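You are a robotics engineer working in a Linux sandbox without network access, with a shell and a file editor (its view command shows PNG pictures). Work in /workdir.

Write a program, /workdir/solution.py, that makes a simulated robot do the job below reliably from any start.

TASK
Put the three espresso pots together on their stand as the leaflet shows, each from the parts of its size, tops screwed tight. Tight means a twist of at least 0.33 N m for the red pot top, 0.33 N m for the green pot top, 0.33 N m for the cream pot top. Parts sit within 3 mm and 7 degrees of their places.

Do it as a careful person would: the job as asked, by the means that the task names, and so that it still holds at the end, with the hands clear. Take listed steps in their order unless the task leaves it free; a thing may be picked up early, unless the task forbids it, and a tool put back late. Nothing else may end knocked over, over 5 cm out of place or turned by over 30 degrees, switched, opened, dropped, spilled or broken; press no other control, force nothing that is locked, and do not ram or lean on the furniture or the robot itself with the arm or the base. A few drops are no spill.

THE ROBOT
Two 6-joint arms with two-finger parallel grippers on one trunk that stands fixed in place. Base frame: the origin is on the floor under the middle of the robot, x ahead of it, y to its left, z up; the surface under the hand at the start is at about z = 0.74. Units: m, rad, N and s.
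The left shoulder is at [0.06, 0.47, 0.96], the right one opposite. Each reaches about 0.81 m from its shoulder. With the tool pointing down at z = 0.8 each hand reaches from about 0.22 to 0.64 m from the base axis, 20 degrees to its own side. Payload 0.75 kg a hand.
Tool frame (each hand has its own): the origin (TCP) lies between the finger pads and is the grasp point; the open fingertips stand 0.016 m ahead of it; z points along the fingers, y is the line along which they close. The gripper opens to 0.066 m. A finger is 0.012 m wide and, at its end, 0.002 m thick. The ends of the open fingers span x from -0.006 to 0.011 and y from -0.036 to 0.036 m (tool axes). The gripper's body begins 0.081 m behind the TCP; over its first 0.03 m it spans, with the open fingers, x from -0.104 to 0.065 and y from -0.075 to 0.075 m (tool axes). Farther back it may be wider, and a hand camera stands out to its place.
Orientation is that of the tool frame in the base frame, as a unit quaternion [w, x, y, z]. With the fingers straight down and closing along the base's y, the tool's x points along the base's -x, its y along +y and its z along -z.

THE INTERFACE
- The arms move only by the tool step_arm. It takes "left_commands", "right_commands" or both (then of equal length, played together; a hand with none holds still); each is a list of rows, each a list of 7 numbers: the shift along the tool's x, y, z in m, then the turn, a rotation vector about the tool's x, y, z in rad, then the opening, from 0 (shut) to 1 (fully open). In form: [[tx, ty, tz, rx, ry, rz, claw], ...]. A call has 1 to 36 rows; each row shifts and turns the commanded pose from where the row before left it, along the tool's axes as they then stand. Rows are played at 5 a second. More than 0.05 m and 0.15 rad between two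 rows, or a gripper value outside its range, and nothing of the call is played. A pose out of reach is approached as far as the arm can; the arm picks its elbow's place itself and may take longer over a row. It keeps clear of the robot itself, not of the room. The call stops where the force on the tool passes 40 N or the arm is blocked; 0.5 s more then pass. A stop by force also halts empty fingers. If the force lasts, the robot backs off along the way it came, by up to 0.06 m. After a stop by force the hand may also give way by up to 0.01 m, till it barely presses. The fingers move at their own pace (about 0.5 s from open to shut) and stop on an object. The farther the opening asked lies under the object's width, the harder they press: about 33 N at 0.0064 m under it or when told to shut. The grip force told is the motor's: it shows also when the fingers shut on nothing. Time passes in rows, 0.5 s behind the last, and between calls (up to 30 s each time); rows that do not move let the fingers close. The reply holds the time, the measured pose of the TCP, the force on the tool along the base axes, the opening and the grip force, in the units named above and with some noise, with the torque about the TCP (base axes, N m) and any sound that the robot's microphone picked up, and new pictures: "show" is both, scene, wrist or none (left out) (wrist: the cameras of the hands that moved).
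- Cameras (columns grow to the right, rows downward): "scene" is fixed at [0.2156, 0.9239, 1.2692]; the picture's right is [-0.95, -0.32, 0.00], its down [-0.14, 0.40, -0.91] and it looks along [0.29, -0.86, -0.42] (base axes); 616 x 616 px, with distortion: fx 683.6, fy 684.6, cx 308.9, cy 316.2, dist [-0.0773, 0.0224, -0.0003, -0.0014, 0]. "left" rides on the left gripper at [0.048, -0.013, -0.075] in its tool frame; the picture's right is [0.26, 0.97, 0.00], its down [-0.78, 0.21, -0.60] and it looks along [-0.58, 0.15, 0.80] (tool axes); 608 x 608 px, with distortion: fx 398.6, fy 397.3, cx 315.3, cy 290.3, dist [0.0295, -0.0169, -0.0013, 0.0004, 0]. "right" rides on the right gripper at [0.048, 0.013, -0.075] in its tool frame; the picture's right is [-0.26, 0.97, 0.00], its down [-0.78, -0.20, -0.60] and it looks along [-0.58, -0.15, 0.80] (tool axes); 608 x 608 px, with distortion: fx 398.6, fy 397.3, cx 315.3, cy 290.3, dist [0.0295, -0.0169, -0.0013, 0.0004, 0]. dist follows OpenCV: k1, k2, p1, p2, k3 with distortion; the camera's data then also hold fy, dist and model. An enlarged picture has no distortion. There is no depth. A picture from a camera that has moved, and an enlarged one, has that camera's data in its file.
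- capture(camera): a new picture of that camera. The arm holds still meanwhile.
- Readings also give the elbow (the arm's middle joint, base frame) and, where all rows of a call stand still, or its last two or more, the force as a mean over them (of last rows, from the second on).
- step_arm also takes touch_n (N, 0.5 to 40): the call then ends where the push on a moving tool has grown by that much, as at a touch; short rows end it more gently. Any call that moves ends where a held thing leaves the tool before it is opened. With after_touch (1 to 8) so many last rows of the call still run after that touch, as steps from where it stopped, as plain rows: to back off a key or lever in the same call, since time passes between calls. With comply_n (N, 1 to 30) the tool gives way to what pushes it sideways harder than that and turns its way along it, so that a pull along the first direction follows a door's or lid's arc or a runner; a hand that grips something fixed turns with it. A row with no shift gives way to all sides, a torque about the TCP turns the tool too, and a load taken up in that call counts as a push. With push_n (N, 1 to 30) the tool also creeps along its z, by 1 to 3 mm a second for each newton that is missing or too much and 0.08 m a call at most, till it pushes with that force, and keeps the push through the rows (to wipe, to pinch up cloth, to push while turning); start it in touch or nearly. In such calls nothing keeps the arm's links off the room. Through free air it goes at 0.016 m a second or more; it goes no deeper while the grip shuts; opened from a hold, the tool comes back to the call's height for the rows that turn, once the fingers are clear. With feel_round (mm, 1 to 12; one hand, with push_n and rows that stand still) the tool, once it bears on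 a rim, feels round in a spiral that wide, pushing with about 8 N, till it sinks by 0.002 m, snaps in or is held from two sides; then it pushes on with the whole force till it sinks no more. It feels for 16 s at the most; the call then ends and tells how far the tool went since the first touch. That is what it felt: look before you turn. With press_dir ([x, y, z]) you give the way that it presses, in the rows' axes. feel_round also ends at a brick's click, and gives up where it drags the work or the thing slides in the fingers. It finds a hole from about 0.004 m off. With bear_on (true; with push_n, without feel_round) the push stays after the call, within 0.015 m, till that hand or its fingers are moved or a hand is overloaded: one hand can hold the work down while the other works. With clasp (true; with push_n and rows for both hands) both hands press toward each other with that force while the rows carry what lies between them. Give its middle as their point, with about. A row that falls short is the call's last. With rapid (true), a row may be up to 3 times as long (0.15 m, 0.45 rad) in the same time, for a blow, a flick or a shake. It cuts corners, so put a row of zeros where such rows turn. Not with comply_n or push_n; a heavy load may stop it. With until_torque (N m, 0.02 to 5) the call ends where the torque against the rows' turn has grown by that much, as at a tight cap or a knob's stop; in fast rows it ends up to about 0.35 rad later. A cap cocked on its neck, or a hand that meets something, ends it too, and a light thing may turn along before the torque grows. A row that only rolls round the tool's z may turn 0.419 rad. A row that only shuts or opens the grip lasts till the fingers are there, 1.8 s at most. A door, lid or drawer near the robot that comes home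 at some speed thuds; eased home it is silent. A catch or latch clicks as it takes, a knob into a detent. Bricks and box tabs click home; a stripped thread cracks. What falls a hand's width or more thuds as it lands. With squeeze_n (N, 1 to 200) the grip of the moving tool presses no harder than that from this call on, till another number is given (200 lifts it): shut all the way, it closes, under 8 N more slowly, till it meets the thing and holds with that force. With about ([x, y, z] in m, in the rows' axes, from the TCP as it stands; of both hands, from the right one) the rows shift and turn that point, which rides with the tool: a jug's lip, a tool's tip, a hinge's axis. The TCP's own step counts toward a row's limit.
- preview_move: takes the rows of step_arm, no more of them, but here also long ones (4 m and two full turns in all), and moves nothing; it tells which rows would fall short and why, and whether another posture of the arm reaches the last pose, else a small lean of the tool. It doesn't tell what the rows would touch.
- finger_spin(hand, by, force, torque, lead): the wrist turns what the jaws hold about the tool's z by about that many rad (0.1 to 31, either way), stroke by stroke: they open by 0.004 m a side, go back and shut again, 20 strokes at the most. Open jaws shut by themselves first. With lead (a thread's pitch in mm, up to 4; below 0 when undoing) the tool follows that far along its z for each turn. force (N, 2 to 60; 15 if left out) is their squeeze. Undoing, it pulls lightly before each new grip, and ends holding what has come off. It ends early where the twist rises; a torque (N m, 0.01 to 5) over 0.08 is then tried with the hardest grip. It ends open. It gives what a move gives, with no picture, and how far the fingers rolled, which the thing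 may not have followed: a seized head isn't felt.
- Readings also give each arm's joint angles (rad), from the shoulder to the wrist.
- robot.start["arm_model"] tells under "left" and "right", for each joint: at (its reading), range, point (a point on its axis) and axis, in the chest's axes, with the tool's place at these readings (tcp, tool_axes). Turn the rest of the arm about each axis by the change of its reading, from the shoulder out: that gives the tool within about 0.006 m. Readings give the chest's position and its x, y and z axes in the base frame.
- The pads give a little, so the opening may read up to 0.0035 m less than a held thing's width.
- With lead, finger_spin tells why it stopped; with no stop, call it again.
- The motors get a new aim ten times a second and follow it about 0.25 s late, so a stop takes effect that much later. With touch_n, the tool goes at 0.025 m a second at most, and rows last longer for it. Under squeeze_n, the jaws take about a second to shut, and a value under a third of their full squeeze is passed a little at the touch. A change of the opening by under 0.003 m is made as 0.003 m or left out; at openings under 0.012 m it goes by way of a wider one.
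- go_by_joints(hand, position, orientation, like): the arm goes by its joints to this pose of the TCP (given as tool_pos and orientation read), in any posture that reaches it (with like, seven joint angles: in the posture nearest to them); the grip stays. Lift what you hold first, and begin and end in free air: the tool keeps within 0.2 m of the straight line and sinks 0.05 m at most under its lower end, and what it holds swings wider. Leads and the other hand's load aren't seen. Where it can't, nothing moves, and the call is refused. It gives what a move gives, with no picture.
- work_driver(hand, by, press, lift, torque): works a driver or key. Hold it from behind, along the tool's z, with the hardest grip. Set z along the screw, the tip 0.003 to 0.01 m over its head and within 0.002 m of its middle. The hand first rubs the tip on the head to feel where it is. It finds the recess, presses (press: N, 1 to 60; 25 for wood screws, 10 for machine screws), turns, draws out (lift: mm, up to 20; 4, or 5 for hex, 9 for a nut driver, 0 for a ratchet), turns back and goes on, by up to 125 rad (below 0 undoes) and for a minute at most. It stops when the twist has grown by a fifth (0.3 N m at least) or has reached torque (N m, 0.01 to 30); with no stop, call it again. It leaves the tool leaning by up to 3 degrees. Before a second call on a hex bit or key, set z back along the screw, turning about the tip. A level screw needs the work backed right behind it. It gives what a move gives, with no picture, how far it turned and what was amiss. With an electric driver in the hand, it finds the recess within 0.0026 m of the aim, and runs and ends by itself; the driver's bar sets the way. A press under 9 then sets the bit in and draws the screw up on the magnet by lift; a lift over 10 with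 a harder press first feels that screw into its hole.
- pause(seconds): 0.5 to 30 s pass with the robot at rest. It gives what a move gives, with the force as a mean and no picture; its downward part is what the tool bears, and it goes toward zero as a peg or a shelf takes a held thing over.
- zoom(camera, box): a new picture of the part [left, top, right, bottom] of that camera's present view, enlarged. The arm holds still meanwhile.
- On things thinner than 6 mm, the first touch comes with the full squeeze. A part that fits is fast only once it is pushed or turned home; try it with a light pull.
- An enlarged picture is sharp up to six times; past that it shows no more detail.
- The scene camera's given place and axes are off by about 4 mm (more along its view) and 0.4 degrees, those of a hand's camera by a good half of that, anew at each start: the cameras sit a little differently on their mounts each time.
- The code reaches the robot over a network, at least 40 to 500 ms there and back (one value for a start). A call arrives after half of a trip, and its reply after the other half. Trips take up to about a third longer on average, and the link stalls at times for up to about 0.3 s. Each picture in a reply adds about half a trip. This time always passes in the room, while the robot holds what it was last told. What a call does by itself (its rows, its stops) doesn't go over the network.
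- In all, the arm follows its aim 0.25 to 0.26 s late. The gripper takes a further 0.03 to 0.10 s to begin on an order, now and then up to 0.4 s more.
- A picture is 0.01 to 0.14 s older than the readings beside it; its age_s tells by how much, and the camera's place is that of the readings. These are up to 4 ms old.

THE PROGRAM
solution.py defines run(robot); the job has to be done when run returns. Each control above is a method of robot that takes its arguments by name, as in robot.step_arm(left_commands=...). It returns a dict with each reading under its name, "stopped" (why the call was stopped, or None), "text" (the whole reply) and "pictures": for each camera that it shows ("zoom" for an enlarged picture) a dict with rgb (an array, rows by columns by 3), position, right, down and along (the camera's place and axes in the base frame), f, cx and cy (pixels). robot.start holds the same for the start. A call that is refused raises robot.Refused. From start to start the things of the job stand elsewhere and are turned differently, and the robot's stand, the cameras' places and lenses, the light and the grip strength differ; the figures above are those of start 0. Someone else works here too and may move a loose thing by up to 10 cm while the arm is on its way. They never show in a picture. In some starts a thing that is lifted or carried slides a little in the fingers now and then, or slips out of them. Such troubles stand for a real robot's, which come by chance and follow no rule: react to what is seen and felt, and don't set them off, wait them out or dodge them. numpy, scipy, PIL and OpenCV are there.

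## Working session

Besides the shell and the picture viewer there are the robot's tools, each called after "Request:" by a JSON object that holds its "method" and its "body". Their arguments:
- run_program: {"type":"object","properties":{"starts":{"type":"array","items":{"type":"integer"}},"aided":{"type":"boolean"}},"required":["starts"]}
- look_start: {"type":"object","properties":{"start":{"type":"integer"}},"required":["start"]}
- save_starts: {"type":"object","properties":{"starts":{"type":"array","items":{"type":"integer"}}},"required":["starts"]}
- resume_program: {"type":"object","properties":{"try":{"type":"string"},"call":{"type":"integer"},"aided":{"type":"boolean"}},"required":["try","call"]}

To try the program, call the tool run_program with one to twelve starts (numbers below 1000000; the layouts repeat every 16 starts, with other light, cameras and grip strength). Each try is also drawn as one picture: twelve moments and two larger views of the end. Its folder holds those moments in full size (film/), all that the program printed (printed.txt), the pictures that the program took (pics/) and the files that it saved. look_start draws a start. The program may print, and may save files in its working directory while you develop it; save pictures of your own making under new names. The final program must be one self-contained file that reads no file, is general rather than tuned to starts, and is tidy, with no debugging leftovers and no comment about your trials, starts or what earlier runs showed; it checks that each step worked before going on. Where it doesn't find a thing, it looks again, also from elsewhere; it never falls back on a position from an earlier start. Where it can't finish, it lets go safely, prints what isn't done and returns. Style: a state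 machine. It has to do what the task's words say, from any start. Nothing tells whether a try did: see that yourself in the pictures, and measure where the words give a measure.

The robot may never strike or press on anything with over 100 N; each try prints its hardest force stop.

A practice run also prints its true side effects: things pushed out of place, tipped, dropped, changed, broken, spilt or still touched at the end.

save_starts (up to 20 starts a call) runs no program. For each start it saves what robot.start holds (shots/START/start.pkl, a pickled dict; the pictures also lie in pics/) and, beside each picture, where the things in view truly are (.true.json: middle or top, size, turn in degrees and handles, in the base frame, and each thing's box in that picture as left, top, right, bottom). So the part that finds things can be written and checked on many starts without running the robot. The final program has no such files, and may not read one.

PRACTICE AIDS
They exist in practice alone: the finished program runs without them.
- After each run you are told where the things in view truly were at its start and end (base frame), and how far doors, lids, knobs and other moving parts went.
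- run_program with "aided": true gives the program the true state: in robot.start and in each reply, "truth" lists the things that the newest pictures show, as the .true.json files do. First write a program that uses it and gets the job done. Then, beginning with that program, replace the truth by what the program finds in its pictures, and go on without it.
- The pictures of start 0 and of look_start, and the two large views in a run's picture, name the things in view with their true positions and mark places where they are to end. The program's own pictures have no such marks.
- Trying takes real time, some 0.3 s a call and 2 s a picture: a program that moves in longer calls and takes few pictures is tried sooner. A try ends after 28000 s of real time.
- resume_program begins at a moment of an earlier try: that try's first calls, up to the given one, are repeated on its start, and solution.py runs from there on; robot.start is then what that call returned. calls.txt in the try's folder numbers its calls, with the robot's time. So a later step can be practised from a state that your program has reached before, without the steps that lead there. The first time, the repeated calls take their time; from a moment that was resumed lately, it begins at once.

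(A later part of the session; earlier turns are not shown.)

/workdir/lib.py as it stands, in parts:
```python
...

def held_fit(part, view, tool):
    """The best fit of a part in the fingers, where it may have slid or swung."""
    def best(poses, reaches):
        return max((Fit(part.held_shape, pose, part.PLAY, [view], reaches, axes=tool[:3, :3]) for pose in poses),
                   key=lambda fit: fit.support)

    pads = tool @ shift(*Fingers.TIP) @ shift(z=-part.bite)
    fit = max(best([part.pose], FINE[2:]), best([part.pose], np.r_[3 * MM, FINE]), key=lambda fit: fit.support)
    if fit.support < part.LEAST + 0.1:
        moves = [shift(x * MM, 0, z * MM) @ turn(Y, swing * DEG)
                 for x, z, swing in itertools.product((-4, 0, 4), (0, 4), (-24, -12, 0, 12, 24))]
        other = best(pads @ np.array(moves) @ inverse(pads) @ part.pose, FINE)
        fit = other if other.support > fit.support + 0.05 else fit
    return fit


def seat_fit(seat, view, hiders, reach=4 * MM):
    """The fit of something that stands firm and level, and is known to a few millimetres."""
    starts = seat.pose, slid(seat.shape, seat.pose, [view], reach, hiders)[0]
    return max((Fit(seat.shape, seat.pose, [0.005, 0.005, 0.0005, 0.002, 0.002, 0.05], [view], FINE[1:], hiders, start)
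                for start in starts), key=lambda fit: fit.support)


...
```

View /workdir/v/a.png

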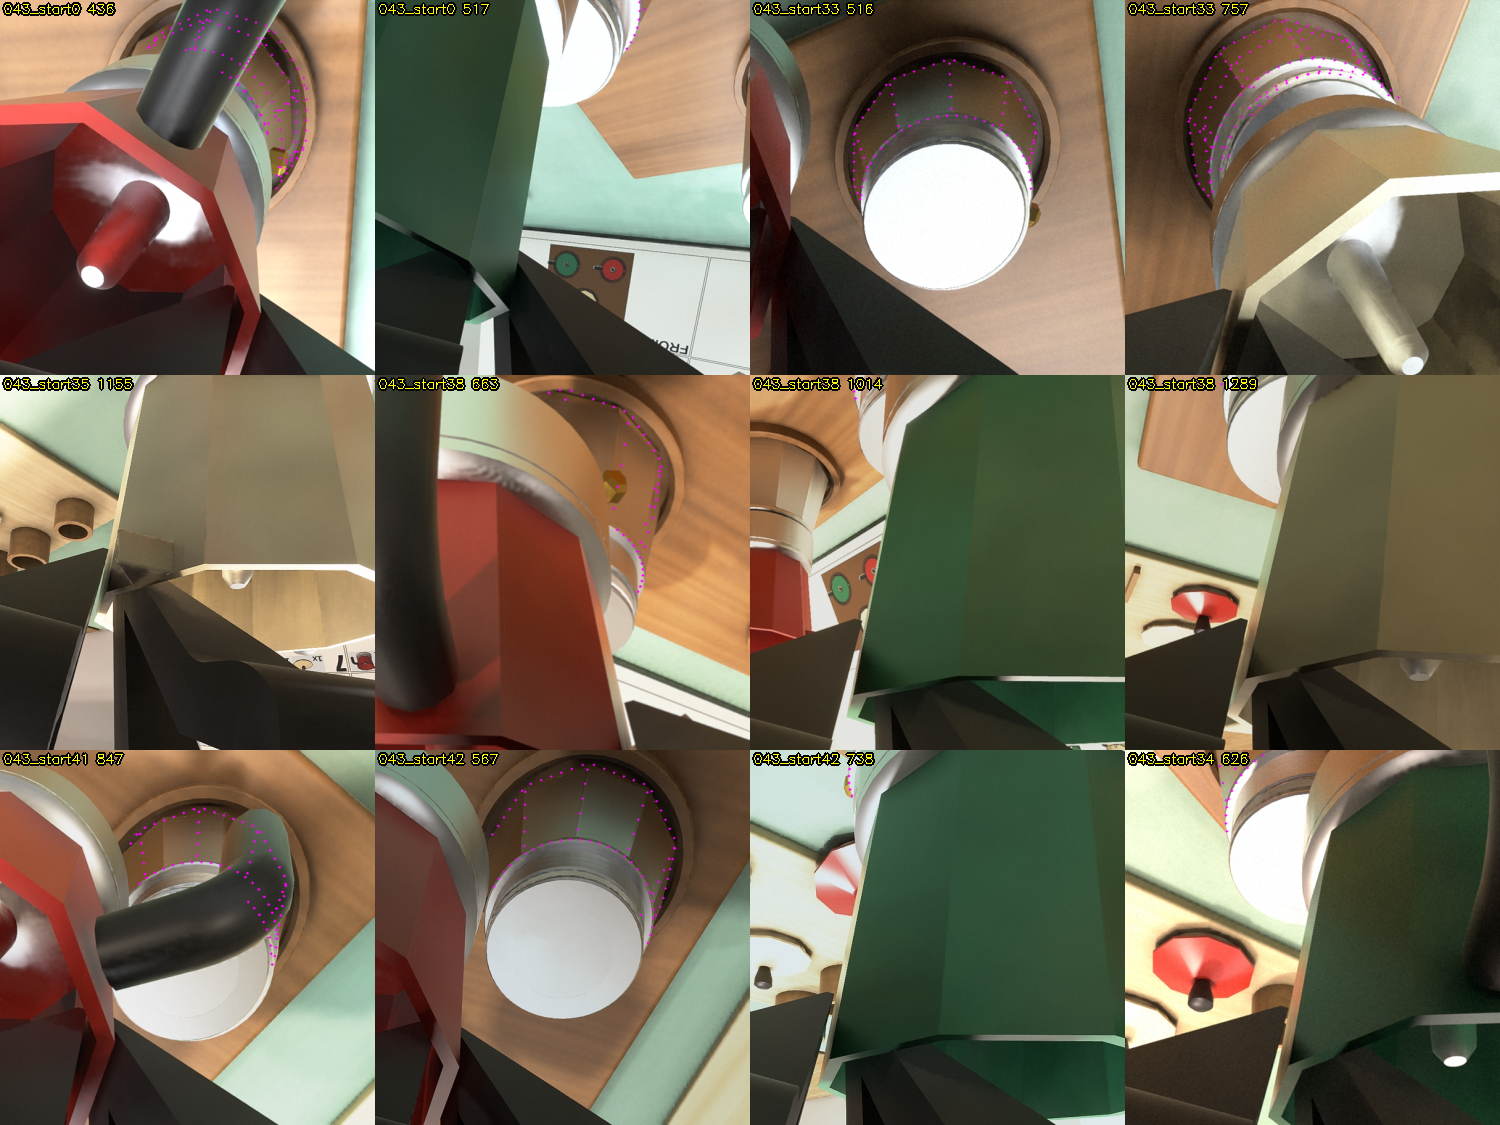

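```bash
cd /workdir; for k in 0 33 34 35 36 37 38 39 40 41 42; do echo "== $k"; awk '/== approach .* basket/{f=1} /== approach .* (gasket|disc)/{f=0} f' runs/043_start$k/dev.txt | grep -E "== approach|settled|sink|offset|held_fit|seat_fit|placed_fit" | grep -v unsettled | awk '/== approach/{a=$0; next} /held_fit|seat_fit/{b=b" | "$1" "$2" "$5" "$7" "$8$9$10" "$12; next} /settled/{print a; print b; b=""; printf "%s", $0; next} /sink/{printf " sink %s%s%s", $4,$5,$6; next} /placed_fit/{printf " placed %s %s %s", $2,$7,$12; next} {print $0}' | sed 's/  */ /g; s/held_fit/H/g; s/seat_fit/S/g; s/== approach//; s/final //' | cut -c1-230 | head -12; done
```

```text
== 0
182  small basket right cost 0.86 True pitch 0.70 at [727.1, -340.4, 737.4]
 | H 196 n164 0.51 [0.3,0.3,-0.7] 0.5 | S 197 n177 0.54 [0.2,-0.1,0.9] 0.0 | H 199 n163 0.50 [-0.3,0.0,0.1] 0.2
 settled 199 201 True [0.3, 0.0, -0.7] sink [-0.4,0.5,-2.1] placed 209 0.60 0.0 offset [-0.6, -1.0, -0.0] choose True True TRUE [0.0, 0.0, -0.5] tilt 0 yaw -40.0 (0)
209  medium basket right cost 0.55 True pitch 0.70 at [723.4, -420.1, 737.8]
 | H 223 n130 0.59 [2.2,1.0,-0.5] 0.6 | S 224 n170 0.50 [-0.2,0.4,1.0] 0.0 | H 226 n131 0.56 [0.4,0.0,-0.1] 0.3
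 settled 226 236 False [-0.1, 0.0, -3.2] sink [-0.5,-0.5,0.1] placed 244 0.65 0.0 offset [-0.7, -0.6, -0.0] choose True True TRUE [0.0, 0.0, -0.5] tilt 0 yaw 96.0 (0)
== 33
169  small basket left cost 1.54 True pitch 0.85 at [575.6, -29.8, 746.0]
 | H 182 n176 0.51 [-0.6,-0.4,0.1] 1.3 | S 183 n160 0.44 [0.6,-0.9,0.4] 0.0 | H 185 n176 0.45 [0.4,0.5,0.1] 0.5
 settled 185 191 True [0.1, 0.3, -1.4] sink [0.6,1.0,0.5] placed 201 0.69 0.0 offset [-1.0, 0.2, -0.0] choose True True TRUE [0.0, 0.0, -0.5] tilt 0 yaw 164.0 (0)
201  medium basket right cost 0.22 True pitch 0.40 at [540.0, -336.6, 739.5]
 | H 211 n121 0.53 [-0.1,0.3,1.0] 1.2 | S 212 n180 0.52 [0.1,0.2,0.3] 0.0 | H 214 n120 0.55 [-0.4,-0.4,0.3] 0.3
 settled 214 224 False [-0.0, 0.1, -6.0] sink [-0.2,-0.5,1.5] placed 233 0.68 1.0 offset [0.1, 0.4, -0.0] choose True True TRUE [1.0, 1.0, -0.5] tilt 0 yaw 144.0 (0)
233  large basket right cost 2.24 True pitch 1.00 at [448.6, -354.6, 739.0]
 | H 243 n165 0.49 [-0.1,1.2,-0.7] 0.2 | S 244 n94 0.43 [1.0,-1.3,0.2] 0.0 | H 246 n166 0.42 [0.2,0.8,-0.0] 0.6
 settled 246 251 True [0.4, 0.0, -0.3] sink [-1.2,1.0,0.8] placed 263 0.54 0.0 offset [-2.0, 0.8, -0.0] choose True True TRUE [0.0, 1.0, -0.5] tilt 0 yaw -136.0 (0)
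== 34
156  small basket right cost 0.23 True pitch 0.40 at [663.0, -317.1, 736.3]
 | H 171 n132 0.58 [0.0,-0.1,0.1] 0.4 | S 172 n192 0.47 [1.2,0.9,0.5] 0.0 | H 174 n132 0.55 [-0.0,-0.0,0.0] 0.3
 settled 174 184 False [-0.7, 1.0, -2.4] sink [-0.0,0.1,1.9] placed 194 0.63 0.0 offset [-0.2, -0.0, -0.0] choose True True TRUE [0.0, 1.0, -0.5] tilt 0 yaw 81.0 (0)
194  medium basket right cost 0.35 True pitch 0.40 at [560.0, -299.5, 749.2]
 | H 206 n117 0.54 [0.1,-0.1,-0.0] 0.2 | S 207 n192 0.46 [-1.7,1.1,0.2] 0.0 | H 209 n117 0.55 [0.0,-0.1,-0.0] 0.3
 settled 209 219 False [0.3, 0.6, -4.5] sink [1.0,-0.0,3.0] placed 229 0.68 0.0 offset [0.0, 0.4, -0.0] choose True True TRUE [0.0, 0.0, -0.5] tilt 0 yaw -76.0 (0)
229  large basket right cost 0.82 True pitch 0.80 at [517.4, -534.6, 737.7]
 | H 240 n139 0.64 [-0.6,-0.4,-0.1] 0.4 | S 241 n95 0.48 [0.8,-1.0,0.2] 0.0 | H 243 n140 0.55 [-0.3,-0.3,0.1] 0.2
 settled 243 253 False [0.2, 0.7, -3.2] sink [-0.1,0.7,1.2] placed 264 0.54 0.0 offset [0.7, 1.0, -0.0] choose True True TRUE [1.0, 0.0, -0.5] tilt 0 yaw -24.0 (0)
== 35
234  small basket left cost 1.21 True pitch 0.80 at [315.8, -186.7, 737.4]
 | H 251 n167 0.51 [-0.1,0.2,0.4] 0.5 | S 252 n165 0.39 [1.7,-0.7,0.5] 0.0 | H 254 n168 0.45 [-0.2,0.4,0.1] 0.7
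 settled 254 264 True [-0.1, -0.4, -0.9] sink [1.1,-0.3,7.4] placed 273 0.70 0.0 offset [-0.7, -0.4, -0.0] choose True True TRUE [0.0, -1.0, -0.5] tilt 0 yaw 171.0 (0)
273  medium basket right cost 0.41 True pitch 0.60 at [631.5, -369.3, 738.0]
 | H 285 n129 0.56 [0.5,1.0,-0.1] 0.1 | S 286 n152 0.52 [0.8,0.3,0.7] 0.0 | H 288 n129 0.57 [-0.1,-0.1,0.0] 0.1
 settled 288 289 True [-0.2, 0.0, 0.0] sink [-1.2,1.0,2.3] placed 301 0.24 5.1 offset [10.3, 11.0, 7.5] choose False True TRUE [3.0, 3.0, 10.5] tilt 19 yaw -103.0 (0)
301  medium basket left cost 0.03 True pitch 0.10 at [426.1, 82.7, 768.9]
 | H 312 n119 0.38 [1.1,-0.6,-0.6] 1.0 | S 313 n210 0.46 [-1.7,3.6,-0.3] 0.0 | H 315 n116 0.44 [2.4,-1.8,-1.3] 2.4
 settled 315 325 False [0.2, 0.2, -3.2] sink [-1.8,-1.5,-0.9] placed 335 0.68 0.0 offset [-0.2, -1.8, -0.0] choose True True TRUE [1.0, 0.0, -0.5] tilt 0 yaw -92.0 (0)
335  large basket right cost 0.33 True pitch 0.40 at [574.6, -447.2, 746.5]
 | H 348 n112 0.63 [-0.3,-0.9,0.6] 0.5 | S 349 n141 0.47 [0.7,0.7,0.2] 0.0 | H 351 n112 0.62 [0.2,0.1,-0.1] 0.2
 settled 351 352 True [-0.0, -0.3, 1.0] sink [1.1,1.5,3.1] placed 364 0.69 0.5 offset [0.0, -0.8, -0.0] choose True True TRUE [0.0, 0.0, -0.5] tilt 0 yaw -41.0 (0)
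== 36
240  small basket right cost 0.19 True pitch 0.40 at [651.5, -297.9, 737.4]
 | H 254 n127 0.60 [0.2,0.2,0.2] 0.5 | S 255 n202 0.37 [-0.2,1.7,0.5] 0.0 | H 257 n127 0.62 [0.0,-0.1,0.0] 0.2
 settled 257 267 False [0.2, -0.8, -2.9] sink [1.2,0.6,0.8] placed 277 0.65 0.0 offset [0.3, 0.4, -0.0] choose True True TRUE [0.0, 0.0, -0.5] tilt 0 yaw 143.0 (0)
277  medium basket right cost 0.19 True pitch 0.40 at [461.8, -538.8, 737.6]
 | H 288 n120 0.50 [0.1,-0.5,-0.0] 1.2 | S 289 n192 0.44 [0.6,-0.1,0.1] 0.0 | H 291 n120 0.61 [0.4,-0.3,-0.1] 0.7
 settled 291 301 False [0.4, 0.5, -4.4] sink [0.9,0.5,2.6] placed 311 0.56 0.0 offset [-1.2, 0.3, -0.0] choose True True TRUE [0.0, 1.0, -0.5] tilt 0 yaw -46.0 (0)
343  large basket right cost 0.97 True pitch 1.00 at [517.8, -563.0, 745.8]
 | H 356 n167 0.41 [-2.8,0.2,-0.7] 1.6 | S 357 n101 0.45 [2.6,0.8,0.3] 0.0 | H 359 n166 0.43 [0.1,0.1,0.1] 0.6
 settled 359 361 True [0.1, -0.0, -1.9] sink [-0.4,-1.6,-1.2] placed 370 0.70 0.0 offset [-3.1, -0.2, 0.6] choose False True TRUE [-1.0, 0.0, -0.5] tilt 0 yaw -14.0 (0)
370  large basket right cost 0.30 True pitch 0.50 at [479.2, -27.9, 761.5]
 | H 384 n122 0.53 [1.6,1.0,-0.2] 1.5 | S 385 n146 0.07 [-4.3,-2.0,0.0] 0.0 | S 385 n148 0.09 [11.2,8.4,0.1] 0.0 | H 390 n122 0.52 [-0.1,-0.1,0.0] 0.5 | S 391 n152 0.08 [-1.0,-3.3,0.0] 0.0 | S 391 n162 0.07 [0.1,0.2,-0.0] 0.0 | H 
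 settled 410 420 False [0.4, -0.8, -3.2] sink [-0.2,-0.5,1.4]
== 37
193  small basket right cost 2.73 True pitch 1.00 at [641.6, -273.8, 747.3]
 | H 206 n171 0.46 [-1.1,-0.2,0.2] 0.9 | S 207 n120 0.41 [1.2,-0.4,-0.4] 0.0 | H 209 n171 0.52 [2.1,1.4,-0.5] 0.4
 settled 209 212 True [0.4, -0.0, -0.3] sink [-0.0,1.2,8.3] placed 221 0.68 0.0 offset [-2.1, 0.0, -0.0] choose True True TRUE [0.0, 0.0, -0.5] tilt 0 yaw -76.0 (0)
293  large basket right cost 1.23 True pitch 0.80 at [742.3, -337.8, 739.1]
 | H 308 n160 0.43 [1.1,0.9,0.2] 1.6 | S 309 n98 0.48 [1.8,0.5,0.0] 0.0 | H 311 n161 0.40 [1.2,0.5,-0.3] 0.3
 settled 311 312 True [-0.1, 0.3, 1.0] sink [1.4,0.2,3.9] placed 324 0.62 0.1 offset [-1.5, -0.9, -0.0] choose True True TRUE [-1.0, 0.0, -0.5] tilt 0 yaw -141.0 (0)
== 38
248  small basket right cost 1.03 True pitch 0.60 at [709.1, -398.2, 739.3]
 | H 257 n108 0.71 [0.2,0.3,-0.4] 0.2 | S 258 n189 0.41 [0.4,-0.4,0.2] 0.0 | H 260 n108 0.73 [-0.1,-0.0,-0.0] 0.1
 settled 260 270 False [0.2, 0.3, -3.6] sink [0.0,-0.2,-0.2] placed 279 0.54 0.0 offset [-0.3, 0.6, -0.0] choose True True TRUE [0.0, 0.0, -0.5] tilt 0 yaw 101.0 (0)
279  medium basket right cost 3.31 False pitch 0.20 at [623.2, -406.0, 751.1]
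 | H 289 n119 0.58 [-0.2,0.1,-0.2] 0.5 | H 291 n119 0.56 [0.0,0.1,-0.1] 0.2
 settled 291 301 False [0.6, -0.9, -2.5] sink [0.6,1.1,1.1]306  medium basket left cost 1.19 True pitch 0.80 at [390.0, -60.0, 740.0]
 | H 316 n173 0.56 [-0.1,0.4,-0.7] 0.5 | S 317 n106 0.41 [0.1,1.7,-0.0] 0.0 | H 319 n172 0.51 [0.0,-0.0,-0.0] 0.6
 settled 319 329 False [0.0, -0.5, -3.3] sink [-0.6,0.8,-0.5] placed 340 0.69 0.0 offset [0.8, 0.1, -0.0] choose True True TRUE [0.0, 1.0, -0.5] tilt 0 yaw -3.0 (0)
340  large basket right cost 0.29 True pitch 0.50 at [444.8, -608.7, 737.6]
 | H 353 n121 0.59 [0.4,0.6,-0.3] 0.5 | S 354 n168 0.43 [0.2,-1.7,0.3] 0.0 | H 356 n120 0.57 [0.3,0.2,-0.1] 0.3
 settled 356 358 True [-0.1, 0.4, -1.6] sink [0.9,0.1,1.1] placed 369 0.56 0.0 offset [-1.0, 0.6, -0.0] choose True True TRUE [-1.0, 0.0, -0.5] tilt 0 yaw -47.0 (0)
== 39
303  medium basket right cost 1.84 True pitch 0.85 at [753.3, -274.2, 738.8]
 | H 315 n164 0.55 [0.6,0.8,-1.0] 0.9 | S 316 n108 0.36 [0.6,1.0,-0.1] 0.0 | H 318 n166 0.49 [-0.5,-0.9,0.2] 0.7
 settled 318 321 True [0.2, 0.1, -0.1] sink [0.3,0.2,5.3] placed 331 0.28 0.0 offset [8.1, 4.0, 12.3] choose False True TRUE [3.0, 3.0, 10.5] tilt 21 yaw 150.0 (0)
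413  large basket right cost 3.26 False pitch 0.70 at [740.8, -453.4, 738.8]
 | H 431 n125 0.58 [0.1,1.0,-0.8] 0.6 | H 433 n123 0.63 [-0.3,-0.0,0.1] 0.4
 settled 433 437 True [0.3, -0.2, -1.3] sink [2.0,-0.3,-0.2]459  large basket left cost 1.27 True pitch 1.10 at [378.6, 97.9, 744.8]
 | H 471 n156 0.53 [-1.7,2.9,-2.2] 1.7 | S 472 n57 0.39 [1.1,-0.7,0.0] 0.0 | H 474 n181 0.49 [2.9,-4.9,0.7] 0.9
 settled 474 484 False [0.2, 0.1, -3.3] sink [-1.0,0.8,0.1] placed 495 0.23 5.6 offset [13.3, 0.4, 8.6] choose False True TRUE [5.0, 3.0, 10.5] tilt 19 yaw 22.0 (0)
== 40
376  large basket right cost 0.76 True pitch 0.70 at [743.4, -400.5, 740.5]
 | H 388 n126 0.59 [0.9,-0.7,0.3] 1.0 | S 389 n142 0.41 [3.0,1.1,-0.1] 0.0 | H 391 n127 0.52 [0.1,-0.2,-0.1] 1.1
 settled 391 401 False [0.6, -0.2, -2.5] sink [-3.0,-0.1,2.5] placed 413 0.27 4.0 offset [0.0, 0.0, 0.0] locate False True TRUE [5.0, 0.0, 10.5] tilt 18 yaw -127.0 (0)
== 41
236  small basket right cost 3.59 False pitch 0.80 at [678.7, -111.4, 738.8]
 | H 251 n161 0.56 [-0.4,0.1,-0.1] 0.5 | H 253 n161 0.56 [-0.1,-0.1,0.0] 0.2
 settled 253 254 True [0.0, 0.0, -0.3] sink [1.0,1.6,1.6]259  small basket left cost 0.07 True pitch 0.30 at [390.0, 0.0, 740.0]
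 | H 274 n123 0.57 [0.7,-0.4,0.6] 1.1 | S 275 n213 0.42 [-0.9,0.4,-0.6] 0.0 | H 277 n122 0.57 [0.1,0.0,0.0] 0.1
 settled 277 279 True [0.2, -0.1, -1.6] sink [1.5,-0.7,2.0] placed 290 0.64 0.0 offset [0.5, -0.6, -0.0] choose True True TRUE [-1.0, 0.0, -0.5] tilt 0 yaw -26.0 (0)
290  medium basket right cost 0.95 True pitch 0.70 at [729.0, -297.0, 738.8]
 | H 300 n152 0.51 [0.2,0.8,-0.3] 1.0 | S 301 n139 0.43 [0.7,0.4,0.0] 0.0 | H 303 n151 0.52 [-0.2,-0.2,0.2] 0.4
 settled 303 305 True [0.2, -0.1, -0.8] sink [-0.6,0.4,2.1] placed 316 0.31 4.2 offset [0.0, 0.0, 0.0] locate False True TRUE [4.0, 3.0, 11.5] tilt 23 yaw 94.0 (0)
504  large basket right cost 3.83 False pitch 0.85 at [755.8, -482.0, 738.2]
 | H 515 n161 0.50 [0.9,0.0,-0.1] 0.4 | H 517 n161 0.53 [-0.0,0.0,-0.0] 0.3
 settled 517 520 True [-0.1, 0.2, -0.2] sink [0.7,1.0,0.9]526  large basket left cost 1.07 True pitch 0.80 at [390.0, 0.0, 740.0]
 | H 540 n141 0.46 [0.2,1.1,-0.1] 1.3 | S 541 n89 0.49 [-1.0,0.1,0.4] 0.0 | H 543 n160 0.46 [1.6,-0.8,-0.4] 0.9
== 42
228  small basket right cost 0.27 True pitch 0.40 at [290.6, -149.8, 738.1]
 | H 242 n125 0.58 [-0.2,-0.5,0.6] 0.5 | S 243 n208 0.47 [0.1,-0.1,0.1] 0.0 | H 245 n124 0.62 [-0.2,-0.2,0.1] 0.4
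 settled 245 255 False [-0.4, 0.4, -5.2] sink [0.4,-0.4,1.9] placed 264 0.67 0.0 offset [-0.4, 0.6, -0.0] choose True True TRUE [0.0, 0.0, -0.5] tilt 0 yaw -32.0 (0)
264  medium basket right cost 0.01 True pitch 0.00 at [376.2, -591.6, 737.4]
 | H 273 n106 0.54 [-0.1,0.0,-0.5] 0.2 | S 274 n178 0.40 [-0.6,-0.2,0.1] 0.0 | H 276 n106 0.66 [-0.4,-0.1,0.7] 0.5
 settled 276 286 False [-0.5, 0.6, -3.1] sink [0.7,0.7,0.2] placed 294 0.63 0.0 offset [0.4, 0.5, -0.0] choose True True TRUE [0.0, 0.0, -0.5] tilt 0 yaw -38.0 (0)
294  large basket right cost 0.33 True pitch 0.50 at [509.2, -495.2, 746.3]
 | H 303 n115 0.61 [0.8,-0.3,-0.0] 1.2 | S 304 n128 0.51 [0.1,-0.0,0.5] 0.0 | H 306 n117 0.64 [0.3,-0.2,-0.0] 0.5
 settled 306 316 False [0.9, -0.2, -5.3] sink [-0.9,0.5,2.7] placed 326 0.30 5.1 offset [0.0, 0.0, 0.0] locate False True TRUE [5.0, 1.0, 9.5] tilt 16 yaw -146.0 (0)
```

```bash
cd /workdir; sed -n '/== approach medium basket/,$p' runs/043_start37/dev.txt | grep -E "approach|examined|locate" | head -9 | cut -c1-140; echo; sed -n '/== approach small basket/,$p' runs/043_start40/dev.txt | grep -E "approach|examined|locate" | head -9| cut -c1-140; echo; sed -n '/== approach large basket/,$p' runs/043_start36/dev.txt | grep -E "approach|examined|locate" | head -12| cut -c1-140; echo;  sed -n '/== approach large basket/,$p' runs/043_start39/dev.txt | grep -E "approach|examined|locate" | head -14| cut -c1-140; echo; grep -E "lid" runs/043_start37/dev.txt runs/043_start38/dev.txt | grep -E "examined" | cut -c1-140
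```

```text
221 == approach medium basket right cost 0.89 final True pitch 1.00 at [563.3, -153.7, 747.8]
      examined 223 medium basket n194 sup 0.28 [-0.5, 0.8, 1.2] tilt 67.1
      !! locate None open 66.0
223   locate
229 == approach medium basket right cost 0.94 final True pitch 0.95 at [551.6, -153.8, 747.4]
      examined 231 medium basket n159 sup 0.23 [-32.9, 6.0, -1.5] tilt 67.3
      !! locate None open 66.0
231   locate
237 == approach medium basket right cost 0.96 final True pitch 0.80 at [563.7, -154.0, 746.2]

233 == approach small basket right cost 2.64 final True pitch 1.30 at [622.0, -335.3, 746.0]
      examined 235 small basket n204 sup 0.26 [18.4, 50.6, -0.3] tilt 64.4
      !! locate None open 57.0
235   locate
241 == approach small basket right cost 2.28 final True pitch 1.30 at [622.8, -333.6, 746.8]
      examined 243 small basket n204 sup 0.25 [11.8, 46.3, -1.3] tilt 63.5
      !! locate None open 57.7
243   locate
249 == approach small basket right cost 2.12 final True pitch 1.30 at [622.3, -333.8, 747.4]

311 == approach large basket right cost 0.20 final True pitch 0.50 at [652.0, -543.8, 739.8]
      examined 313 large basket n146 sup 0.04 [-9.1, 7.9, -3.5] tilt 12.3
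      !! locate None open 66.0
313   locate
319 == approach large basket right cost 0.96 final True pitch 1.00 at [517.6, -562.6, 746.5]
      examined 321 large basket n193 sup 0.34 [0.2, 0.1, -1.8] tilt 64.8
      !! locate None open 66.0
321   locate
327 == approach large basket right cost 0.97 final True pitch 1.00 at [517.5, -562.4, 746.0]
      examined 329 large basket n208 sup 0.33 [1.2, -0.1, -1.9] tilt 63.7
      !! locate None open 66.0
329   locate

413 == approach large basket right cost 3.26 final False pitch 0.70 at [740.8, -453.4, 738.8]
      examined 416 large basket n154 sup 0.64 [-4.8, 0.0, 2.7] tilt 0.1
442 == approach large basket left cost 0.92 final True pitch 0.80 at [390.0, 80.0, 740.0]
      examined 445 large basket n178 sup 0.21 [1.5, -8.6, 10.4] tilt 1.3
      !! locate None open 65.9
445   locate
451 == approach large basket left cost 1.28 final True pitch 1.10 at [377.6, 97.4, 746.1]
      examined 453 large basket n194 sup 0.33 [1.4, 0.6, -3.4] tilt 65.4
      !! locate None open 65.9
453   locate
459 == approach large basket left cost 1.27 final True pitch 1.10 at [378.6, 97.9, 744.8]
      examined 461 large basket n218 sup 0.42 [0.2, -0.8, -0.8] tilt 63.7
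      examined 495 large basket n108 sup 0.35 [13.3, 0.4, 8.6] tilt 15.0
495 == approach large basket left cost 1.24 final True pitch 1.00 at [652.7, 94.0, 769.1]

runs/043_start37/dev.txt:      examined 723 small lid n97 sup 0.56 [-4.8, -1.9, 0.7] tilt 16.3
runs/043_start37/dev.txt:      examined 725 small lid n111 sup 0.36 [4.1, 1.5, -2.8] tilt 16.4
runs/043_start37/dev.txt:      examined 733 small lid n109 sup 0.55 [-2.1, -0.1, 0.8] tilt 15.5
runs/043_start37/dev.txt:      examined 752 small lid n103 sup 0.21 [-11.7, 22.4, 4.7] tilt 5.0
runs/043_start37/dev.txt:      examined 760 small lid n122 sup 0.49 [-1.3, -0.4, -0.4] tilt 13.5
runs/043_start37/dev.txt:      examined 793 large lid n114 sup 0.31 [-1.2, 20.7, 10.3] tilt 12.5
runs/043_start37/dev.txt:      examined 801 large lid n125 sup 0.60 [-0.4, -1.1, -0.3] tilt 0.0
runs/043_start38/dev.txt:      examined 1354 small lid n135 sup 0.59 [4.8, 2.1, 1.7] tilt 0.0
runs/043_start38/dev.txt:      examined 1385 medium lid n126 sup 0.18 [4.3, 3.1, -0.0] tilt 11.0
runs/043_start38/dev.txt:      examined 1393 medium lid n112 sup 0.34 [-3.9, -0.0, 0.2] tilt 7.6
runs/043_start38/dev.txt:      examined 1401 medium lid n114 sup 0.47 [1.0, 1.9, 1.1] tilt 1.3
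runs/043_start38/dev.txt:      examined 1403 medium lid n118 sup 0.27 [0.2, -6.9, -3.8] tilt 10.8
runs/043_start38/dev.txt:      examined 1411 medium lid n119 sup 0.61 [0.3, 0.9, 0.4] tilt 0.4
```

```bash
cd /workdir; python3 fo.py 043_start37 223 231 725 752 793 043_start40 235 043_start36 321 043_start39 453 043_start38 1385 1393 1403 043_start42 326
```

```text
(no output)
```

View /workdir/v/a.png

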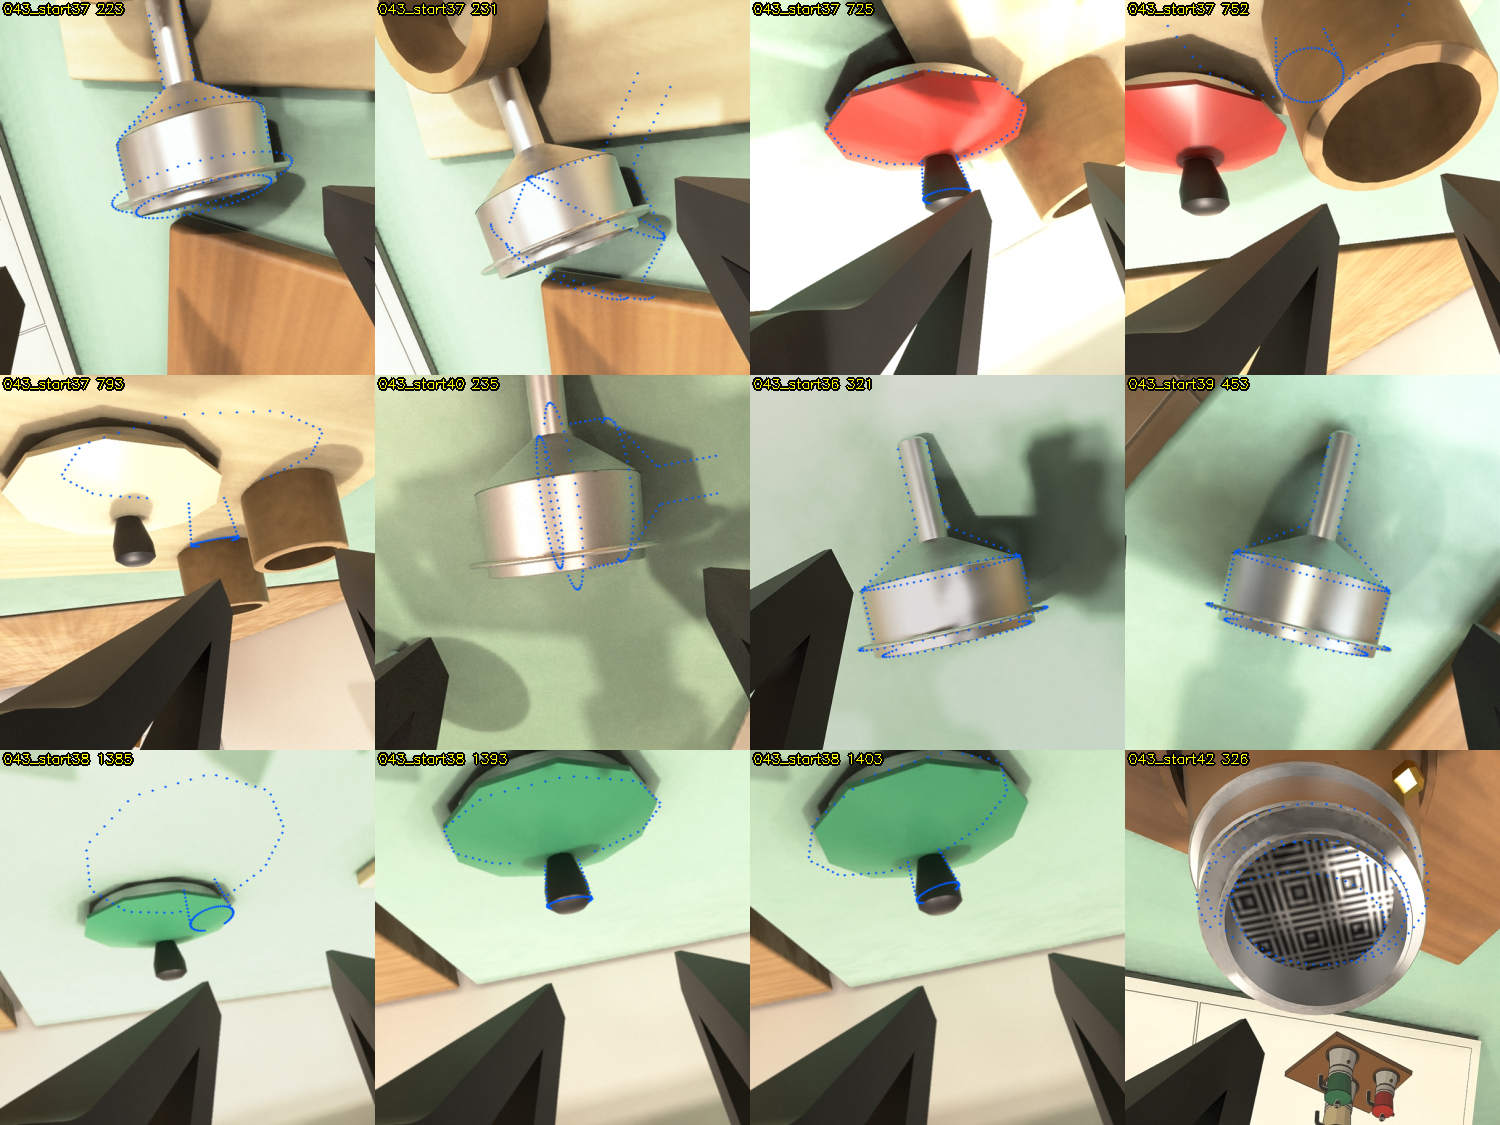

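```bash
cd /workdir; cat > th.py <<'E'
"""th.py RUN name-part... : history of true poses (only changes)"""
import sys,json,glob,numpy as np
run=glob.glob('runs/%s'%sys.argv[1])[0]; last={}
lo=int(sys.argv[2]); hi=int(sys.argv[3])
for l in open(run+'/log.jsonl'):
    d=json.loads(l)
    for t in d.get('truth') or []:
        nm=t['name']
        if not any(a in nm for a in sys.argv[4:]): continue
        if 'centre' not in t: continue
        c=np.array(t['centre']); k=np.r_[c*1e3,t.get('tilt',0) or 0]
        if nm not in last or np.abs(k-last[nm][0]).max()>1.6:
            if lo<=d['n']<=hi: print(d['n'],nm,np.round(c*1e3).astype(int).tolist(),'tilt',t.get('tilt'),'yaw',t.get('yaw'),'(last seen %s)'%(last[nm][1] if nm in last else '-'))
            last[nm]=[k,d['n']]
        last[nm][1]=d['n']
E
python3 th.py 043_start36 0 350 "large funnel" "large basket" ; echo; python3 th.py 043_start37 0 330 basket board tray "small lid" "red"; sed -n '/== approach small basket/,$p' runs/043_start37/dev.txt | head -24 | cut -c1-150; head -c 1500 runs/043_start37/log.jsonl | tail -c 600; python3 - <<'E'
import json
for l in open('/workdir/runs/043_start37/log.jsonl'):
    d=json.loads(l)
    if d.get('truth') and len(d['truth'])>20: print([t['name'] for t in d['truth']]); break
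E
```

```text
1 small coffee basket [651, -269, 763] tilt 0 yaw -38.0 (last seen -)
1 red pot lid [529, -399, 763] tilt 16 yaw 79.0 (last seen -)
1 medium coffee basket [557, -128, 759] tilt 75 yaw 1.0 (last seen -)
1 large coffee basket [747, -334, 771] tilt 0 yaw -179.0 (last seen -)
176 small coffee basket [654, -250, 754] tilt 63 yaw -29.0 (last seen 175)
177 small coffee basket [652, -250, 754] tilt 63 yaw -30.0 (last seen 176)
204 small coffee basket [653, -250, 774] tilt 63 yaw -31.0 (last seen 203)
205 small coffee basket [381, 155, 854] tilt 1 yaw -64.0 (last seen 204)
207 small coffee basket [381, 155, 852] tilt 1 yaw -64.0 (last seen 206)
208 small coffee basket [432, 128, 804] tilt 0 yaw -71.0 (last seen 207)
212 small coffee basket [432, 127, 802] tilt 1 yaw -71.0 (last seen 211)
215 small coffee basket [433, 128, 800] tilt 5 yaw -71.0 (last seen 214)
218 small coffee basket [427, 126, 783] tilt 0 yaw -76.0 (last seen 217)
306 large coffee basket [748, -333, 795] tilt 2 yaw -178.0 (last seen 305)
307 large coffee basket [480, 18, 875] tilt 1 yaw -142.0 (last seen 306)
310 large coffee basket [529, 42, 816] tilt 1 yaw -141.0 (last seen 309)
312 large coffee basket [528, 44, 815] tilt 2 yaw -141.0 (last seen 311)
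314 large coffee basket [527, 44, 811] tilt 1 yaw -140.0 (last seen 313)
315 large coffee basket [528, 43, 806] tilt 2 yaw -140.0 (last seen 314)
316 large coffee basket [528, 44, 803] tilt 2 yaw -140.0 (last seen 315)
319 large coffee basket [528, 44, 802] tilt 4 yaw -141.0 (last seen 318)
321 large coffee basket [528, 43, 791] tilt 0 yaw -141.0 (last seen 320)
169 == approach small basket right cost 1.44 final True pitch 0.70 at [646.6, -273.0, 738.0]
      examined 172 small basket n177 sup 0.55 [-3.1, 0.7, 3.3] tilt 0.4
172   take
      !! recover stopped in row 4 (right hand): the held thing left the tool; the commanded pose is now the measured one open 27.0
      open 27.0 of 44.0
176   recover
      !! locate None open 0.0
179   locate
      cpu 11 s
185 == approach small basket right cost 2.76 final True pitch 1.00 at [641.8, -273.6, 746.9]
      examined 187 small basket n202 sup 0.32 [-4.2, -3.4, 5.1] tilt 64.7
      !! locate None open 57.0
187   locate
      cpu 10 s
193 == approach small basket right cost 2.73 final True pitch 1.00 at [641.6, -273.8, 747.3]
      examined 195 small basket n202 sup 0.52 [-1.1, -0.1, -0.7] tilt 63.0
195   take
      unsettled 197 202 [-1.0, -0.1, -1.9, -9.0, -9.0, 6.7]
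      open 43.4 of 44.0
204   carry
      held_fit 206 small basket n171 sup 0.46 [-1.1, -0.2, 0.2] tilt 0.9
      seat_fit 207 small boiler n120 sup 0.41 [1.2, -0.4, -0.4] tilt 0.0
207   lower
      held_fit 209 small basket n171 sup 0.52 [2.1, 1.4, -0.5] tilt 0.4
: [0.061, 0.064, 0.05], "yaw": -66.0, "tilt": 0, "foot_top_z": [0.748, 0.798]}, {"name": "small coffee basket", "centre": [0.651, -0.269, 0.763], "size": [0.044, 0.044, 0.046], "yaw": -38.0, "tilt": 0, "foot_top_z": [0.74, 0.786]}, {"name": "small gasket", "centre": [0.408, -0.26, 0.757], "size": [0.045, 0.045, 0.004], "yaw": -90.0, "tilt": 0, "foot_top_z": [0.755, 0.758]}, {"name": "small filter disc", "centre": [0.328, -0.348, 0.757], "size": [0.045, 0.045, 0.004], "yaw": -90.0, "tilt": 0, "foot_top_z": [0.755, 0.759]}, {"name": "red pot lid", "centre": [0.529, -0.399, 0.763], "size": [0.062
```

```bash
cd /workdir; grep -n -B7 -A2 "left the tool" runs/043_start0/dev.txt | cut -c1-150; grep -n -B5 -A2 "left the tool" runs/043_start40/dev.txt | cut -c1-150;  python3 th.py 043_start0 240 330 "large coffee" ; python3 th.py 043_start36 0 350 "large coffee"; python3 th.py 043_start39 0 600 "small coffee" "large coffee" | tail -22
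```

```text
44-      sink 157 162 [0.8, -0.3, 1.7] q [-0.78  0.89  1.13 -0.25  0.41  0.37]
45-164   verify
46-      placed_fit 166 large boiler n188 sup 0.44 [1.0, -0.2, 0.4] tilt 0.0
47-      offset [1.1, -0.2, -0.0] choose True True TRUE [-0.2, -0.8, 0.0] tilt 0 yaw -106.0 (0)
48-166 == approach small basket right cost 0.80 final True pitch 0.70 at [724.8, -337.3, 737.8]
49-      examined 169 small basket n175 sup 0.57 [-3.0, 0.5, 4.2] tilt 0.1
50-169   take
51:      !! recover stopped in row 4 (right hand): the held thing left the tool; the commanded pose is now the measured one open 16.3
52-      open 16.3 of 44.0
53-173   recover
--
85-      offset [-0.7, -0.6, -0.0] choose True True TRUE [0.0, 0.0, -0.5] tilt 0 yaw 96.0 (0)
86-244 == approach large basket right cost 1.24 final True pitch 0.85 at [764.7, -572.2, 738.7]
87-      examined 246 large basket n178 sup 0.58 [-0.4, -2.3, 3.5] tilt 0.7
88-246   take
89-      unsettled 251 256 [-0.5, 0.0, 1.4, 5.6, 15.2, 17.2]
90-      open 59.3 of 60.0
91-258   carry
92:      !! recover stopped in row 9 (right hand): the held thing left the tool; the commanded pose is now the measured one open 39.0
93-259   recover
94-      !! locate None open 0.0
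5-77 == approach small boiler left cost 0.97 final True pitch 0.70 at [465.3, 213.3, 750.1]
6-      examined 79 small boiler n208 sup 0.50 [0.3, -1.7, -1.5] tilt 0.5
7-79   take
8-      open 45.1 of 45.3
9-87   carry
10:      !! recover stopped in row 5 (left hand): the held thing left the tool; the commanded pose is now the measured one open 4.2
11-88   recover
12-      !! locate None open 0.0
258 large coffee basket [756, -572, 795] tilt 1 yaw 111.0 (last seen 257)
259 large coffee basket [754, -541, 758] tilt 63 yaw 127.0 (last seen 258)
1 large coffee basket [644, -540, 771] tilt 0 yaw -9.0 (last seen -)
312 large coffee basket [539, -556, 758] tilt 63 yaw -27.0 (last seen 311)
430 large coffee basket [391, 73, 853] tilt 1 yaw 16.0 (last seen 429)
432 large coffee basket [390, 74, 777] tilt 0 yaw 17.0 (last seen 431)
434 large coffee basket [390, 74, 774] tilt 1 yaw 16.0 (last seen 433)
435 large coffee basket [392, 74, 775] tilt 1 yaw 16.0 (last seen 434)
436 large coffee basket [390, 74, 773] tilt 0 yaw 16.0 (last seen 435)
438 large coffee basket [392, 74, 773] tilt 2 yaw 14.0 (last seen 437)
439 large coffee basket [391, 74, 771] tilt 3 yaw 16.0 (last seen 438)
440 large coffee basket [391, 75, 772] tilt 6 yaw 17.0 (last seen 439)
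441 large coffee basket [393, 73, 771] tilt 10 yaw 17.0 (last seen 440)
442 large coffee basket [395, 70, 758] tilt 63 yaw 25.0 (last seen 441)
469 large coffee basket [395, 70, 776] tilt 64 yaw 27.0 (last seen 468)
470 large coffee basket [591, 140, 872] tilt 1 yaw 22.0 (last seen 469)
473 large coffee basket [641, 86, 815] tilt 1 yaw 22.0 (last seen 472)
475 large coffee basket [640, 87, 813] tilt 1 yaw 21.0 (last seen 474)
476 large coffee basket [639, 88, 810] tilt 2 yaw 20.0 (last seen 475)
477 large coffee basket [637, 87, 810] tilt 2 yaw 20.0 (last seen 476)
478 large coffee basket [640, 88, 812] tilt 1 yaw 21.0 (last seen 477)
486 large coffee basket [640, 89, 809] tilt 1 yaw 22.0 (last seen 485)
488 large coffee basket [642, 89, 807] tilt 3 yaw 22.0 (last seen 487)
490 large coffee basket [644, 92, 806] tilt 11 yaw 21.0 (last seen 489)
492 large coffee basket [644, 90, 802] tilt 19 yaw 22.0 (last seen 491)
505 large coffee basket [639, 87, 791] tilt 0 yaw 33.0 (last seen 504)
```

```bash
cd /workdir; grep -n -B3 -A3 "take$" runs/043_start36/dev.txt | sed -n '/small top/,$p' | head -14 | cut -c1-150; echo; sed -n '/== approach medium boiler/,$p' runs/043_start41/dev.txt | head -32 | grep -v recover$ | cut -c1-150; echo; grep -B5 -A6 "passed its limit" runs/043_start33/dev.txt | cut -c1-170; python3 th.py 043_start36 0 900 "red pot top" | head -5;  python3 th.py 043_start41 0 200 "medium boiler" | head
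```

```text
247-526 == approach small top left cost 1.78 final True pitch 0.81 at [336.8, 254.0, 745.7]
248-      examined 529 small top n171 sup 0.70 [-1.8, -1.2, 3.3] tilt 0.2
249:529   take
250-      !! recover None open 6.2
251-536   recover
252-540 == approach small top left cost 1.80 final True pitch 0.81 at [335.2, 252.9, 748.9]
253-      examined 542 small top n167 sup 0.72 [0.4, 0.2, -0.6] tilt 0.3
254:542   take
255-      !! recover None open 6.8
256-547   recover
257-551 == approach small top left cost 1.80 final True pitch 0.81 at [335.8, 253.3, 748.4]
258-      examined 553 small top n170 sup 0.70 [1.0, 0.8, 0.0] tilt 0.2
259:553   take
260-      !! recover None open 6.8

112 == approach medium boiler left cost 0.64 final True pitch 0.65 at [682.5, 301.7, 748.7]
      examined 114 medium boiler n213 sup 0.48 [-0.0, 0.2, -0.0] tilt 1.3
114   take
      !! recover None open 57.6
123 == approach medium boiler left cost 0.63 final True pitch 0.65 at [683.7, 301.6, 748.7]
      examined 125 medium boiler n214 sup 0.48 [0.1, -0.6, -0.0] tilt 1.2
125   take
      !! recover None open 57.2
135 == approach medium boiler left cost 0.64 final True pitch 0.65 at [684.9, 300.5, 748.7]
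      examined 137 medium boiler n212 sup 0.45 [2.8, -2.8, -0.1] tilt 0.8
137   take
      !! recover None open 57.6
146 == approach medium boiler left cost 0.61 final True pitch 0.65 at [688.4, 297.3, 748.5]
      examined 148 medium boiler n190 sup 0.52 [-5.9, 0.4, 1.9] tilt 0.2
148   take
      open 53.6 of 53.3
154   carry
      held_fit 156 medium boiler n147 sup 0.51 [0.3, -0.2, -0.4] tilt 0.3
      seat_fit 157 ring n28 sup 0.67 [1.9, -0.9, -0.0] tilt 0.0
157   lower
      held_fit 159 medium boiler n146 sup 0.49 [0.0, -0.0, -0.1] tilt 0.4
      settled 159 160 True [-0.4, -0.2, 0.8]
      sink 160 166 [0.5, -0.6, 3.8] q [-0.8   0.89  1.11 -0.12  0.5   0.28]
168   verify
      placed_fit 170 medium boiler n204 sup 0.42 [0.4, 0.8, 0.6] tilt 0.0
      offset [0.4, 0.8, -0.0] choose True True TRUE [1.3, -0.7, 0.0] tilt 0 yaw -53.0 (0)
170 == approach large boiler left cost 1.26 final True pitch 0.75 at [396.8, 101.1, 741.9]
      examined 172 large boiler n205 sup 0.47 [1.5, 0.9, -2.3] tilt 0.5
172   take

      offset [0.3, 0.9, -4.9] choose True True 
623 == approach medium top left cost 0.05 final True pitch 0.12 at [463.7, 546.8, 747.5]
      examined 625 medium top n140 sup 0.81 [-1.3, 0.0, 1.7] tilt 0.3
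625   take
      unsettled 626 631 [0.9, 0.1, 0.1, 3.6, 42.6, 23.3]
      !! recover stopped in row 5 (left hand): the force on the tool passed its limit at 40 N (the readings are from after the stop); the commanded pose is now the measur
632   recover
636 == approach medium top left cost 0.04 final True pitch 0.12 at [462.0, 546.9, 749.2]
      examined 638 medium top n176 sup 0.83 [0.2, 11.0, 0.1] tilt 0.4
638 == approach medium top left cost 0.03 final True pitch 0.12 at [461.8, 557.7, 749.3]
      examined 640 medium top n195 sup 0.80 [-0.1, -0.6, -0.4] tilt 0.3
640   take
```

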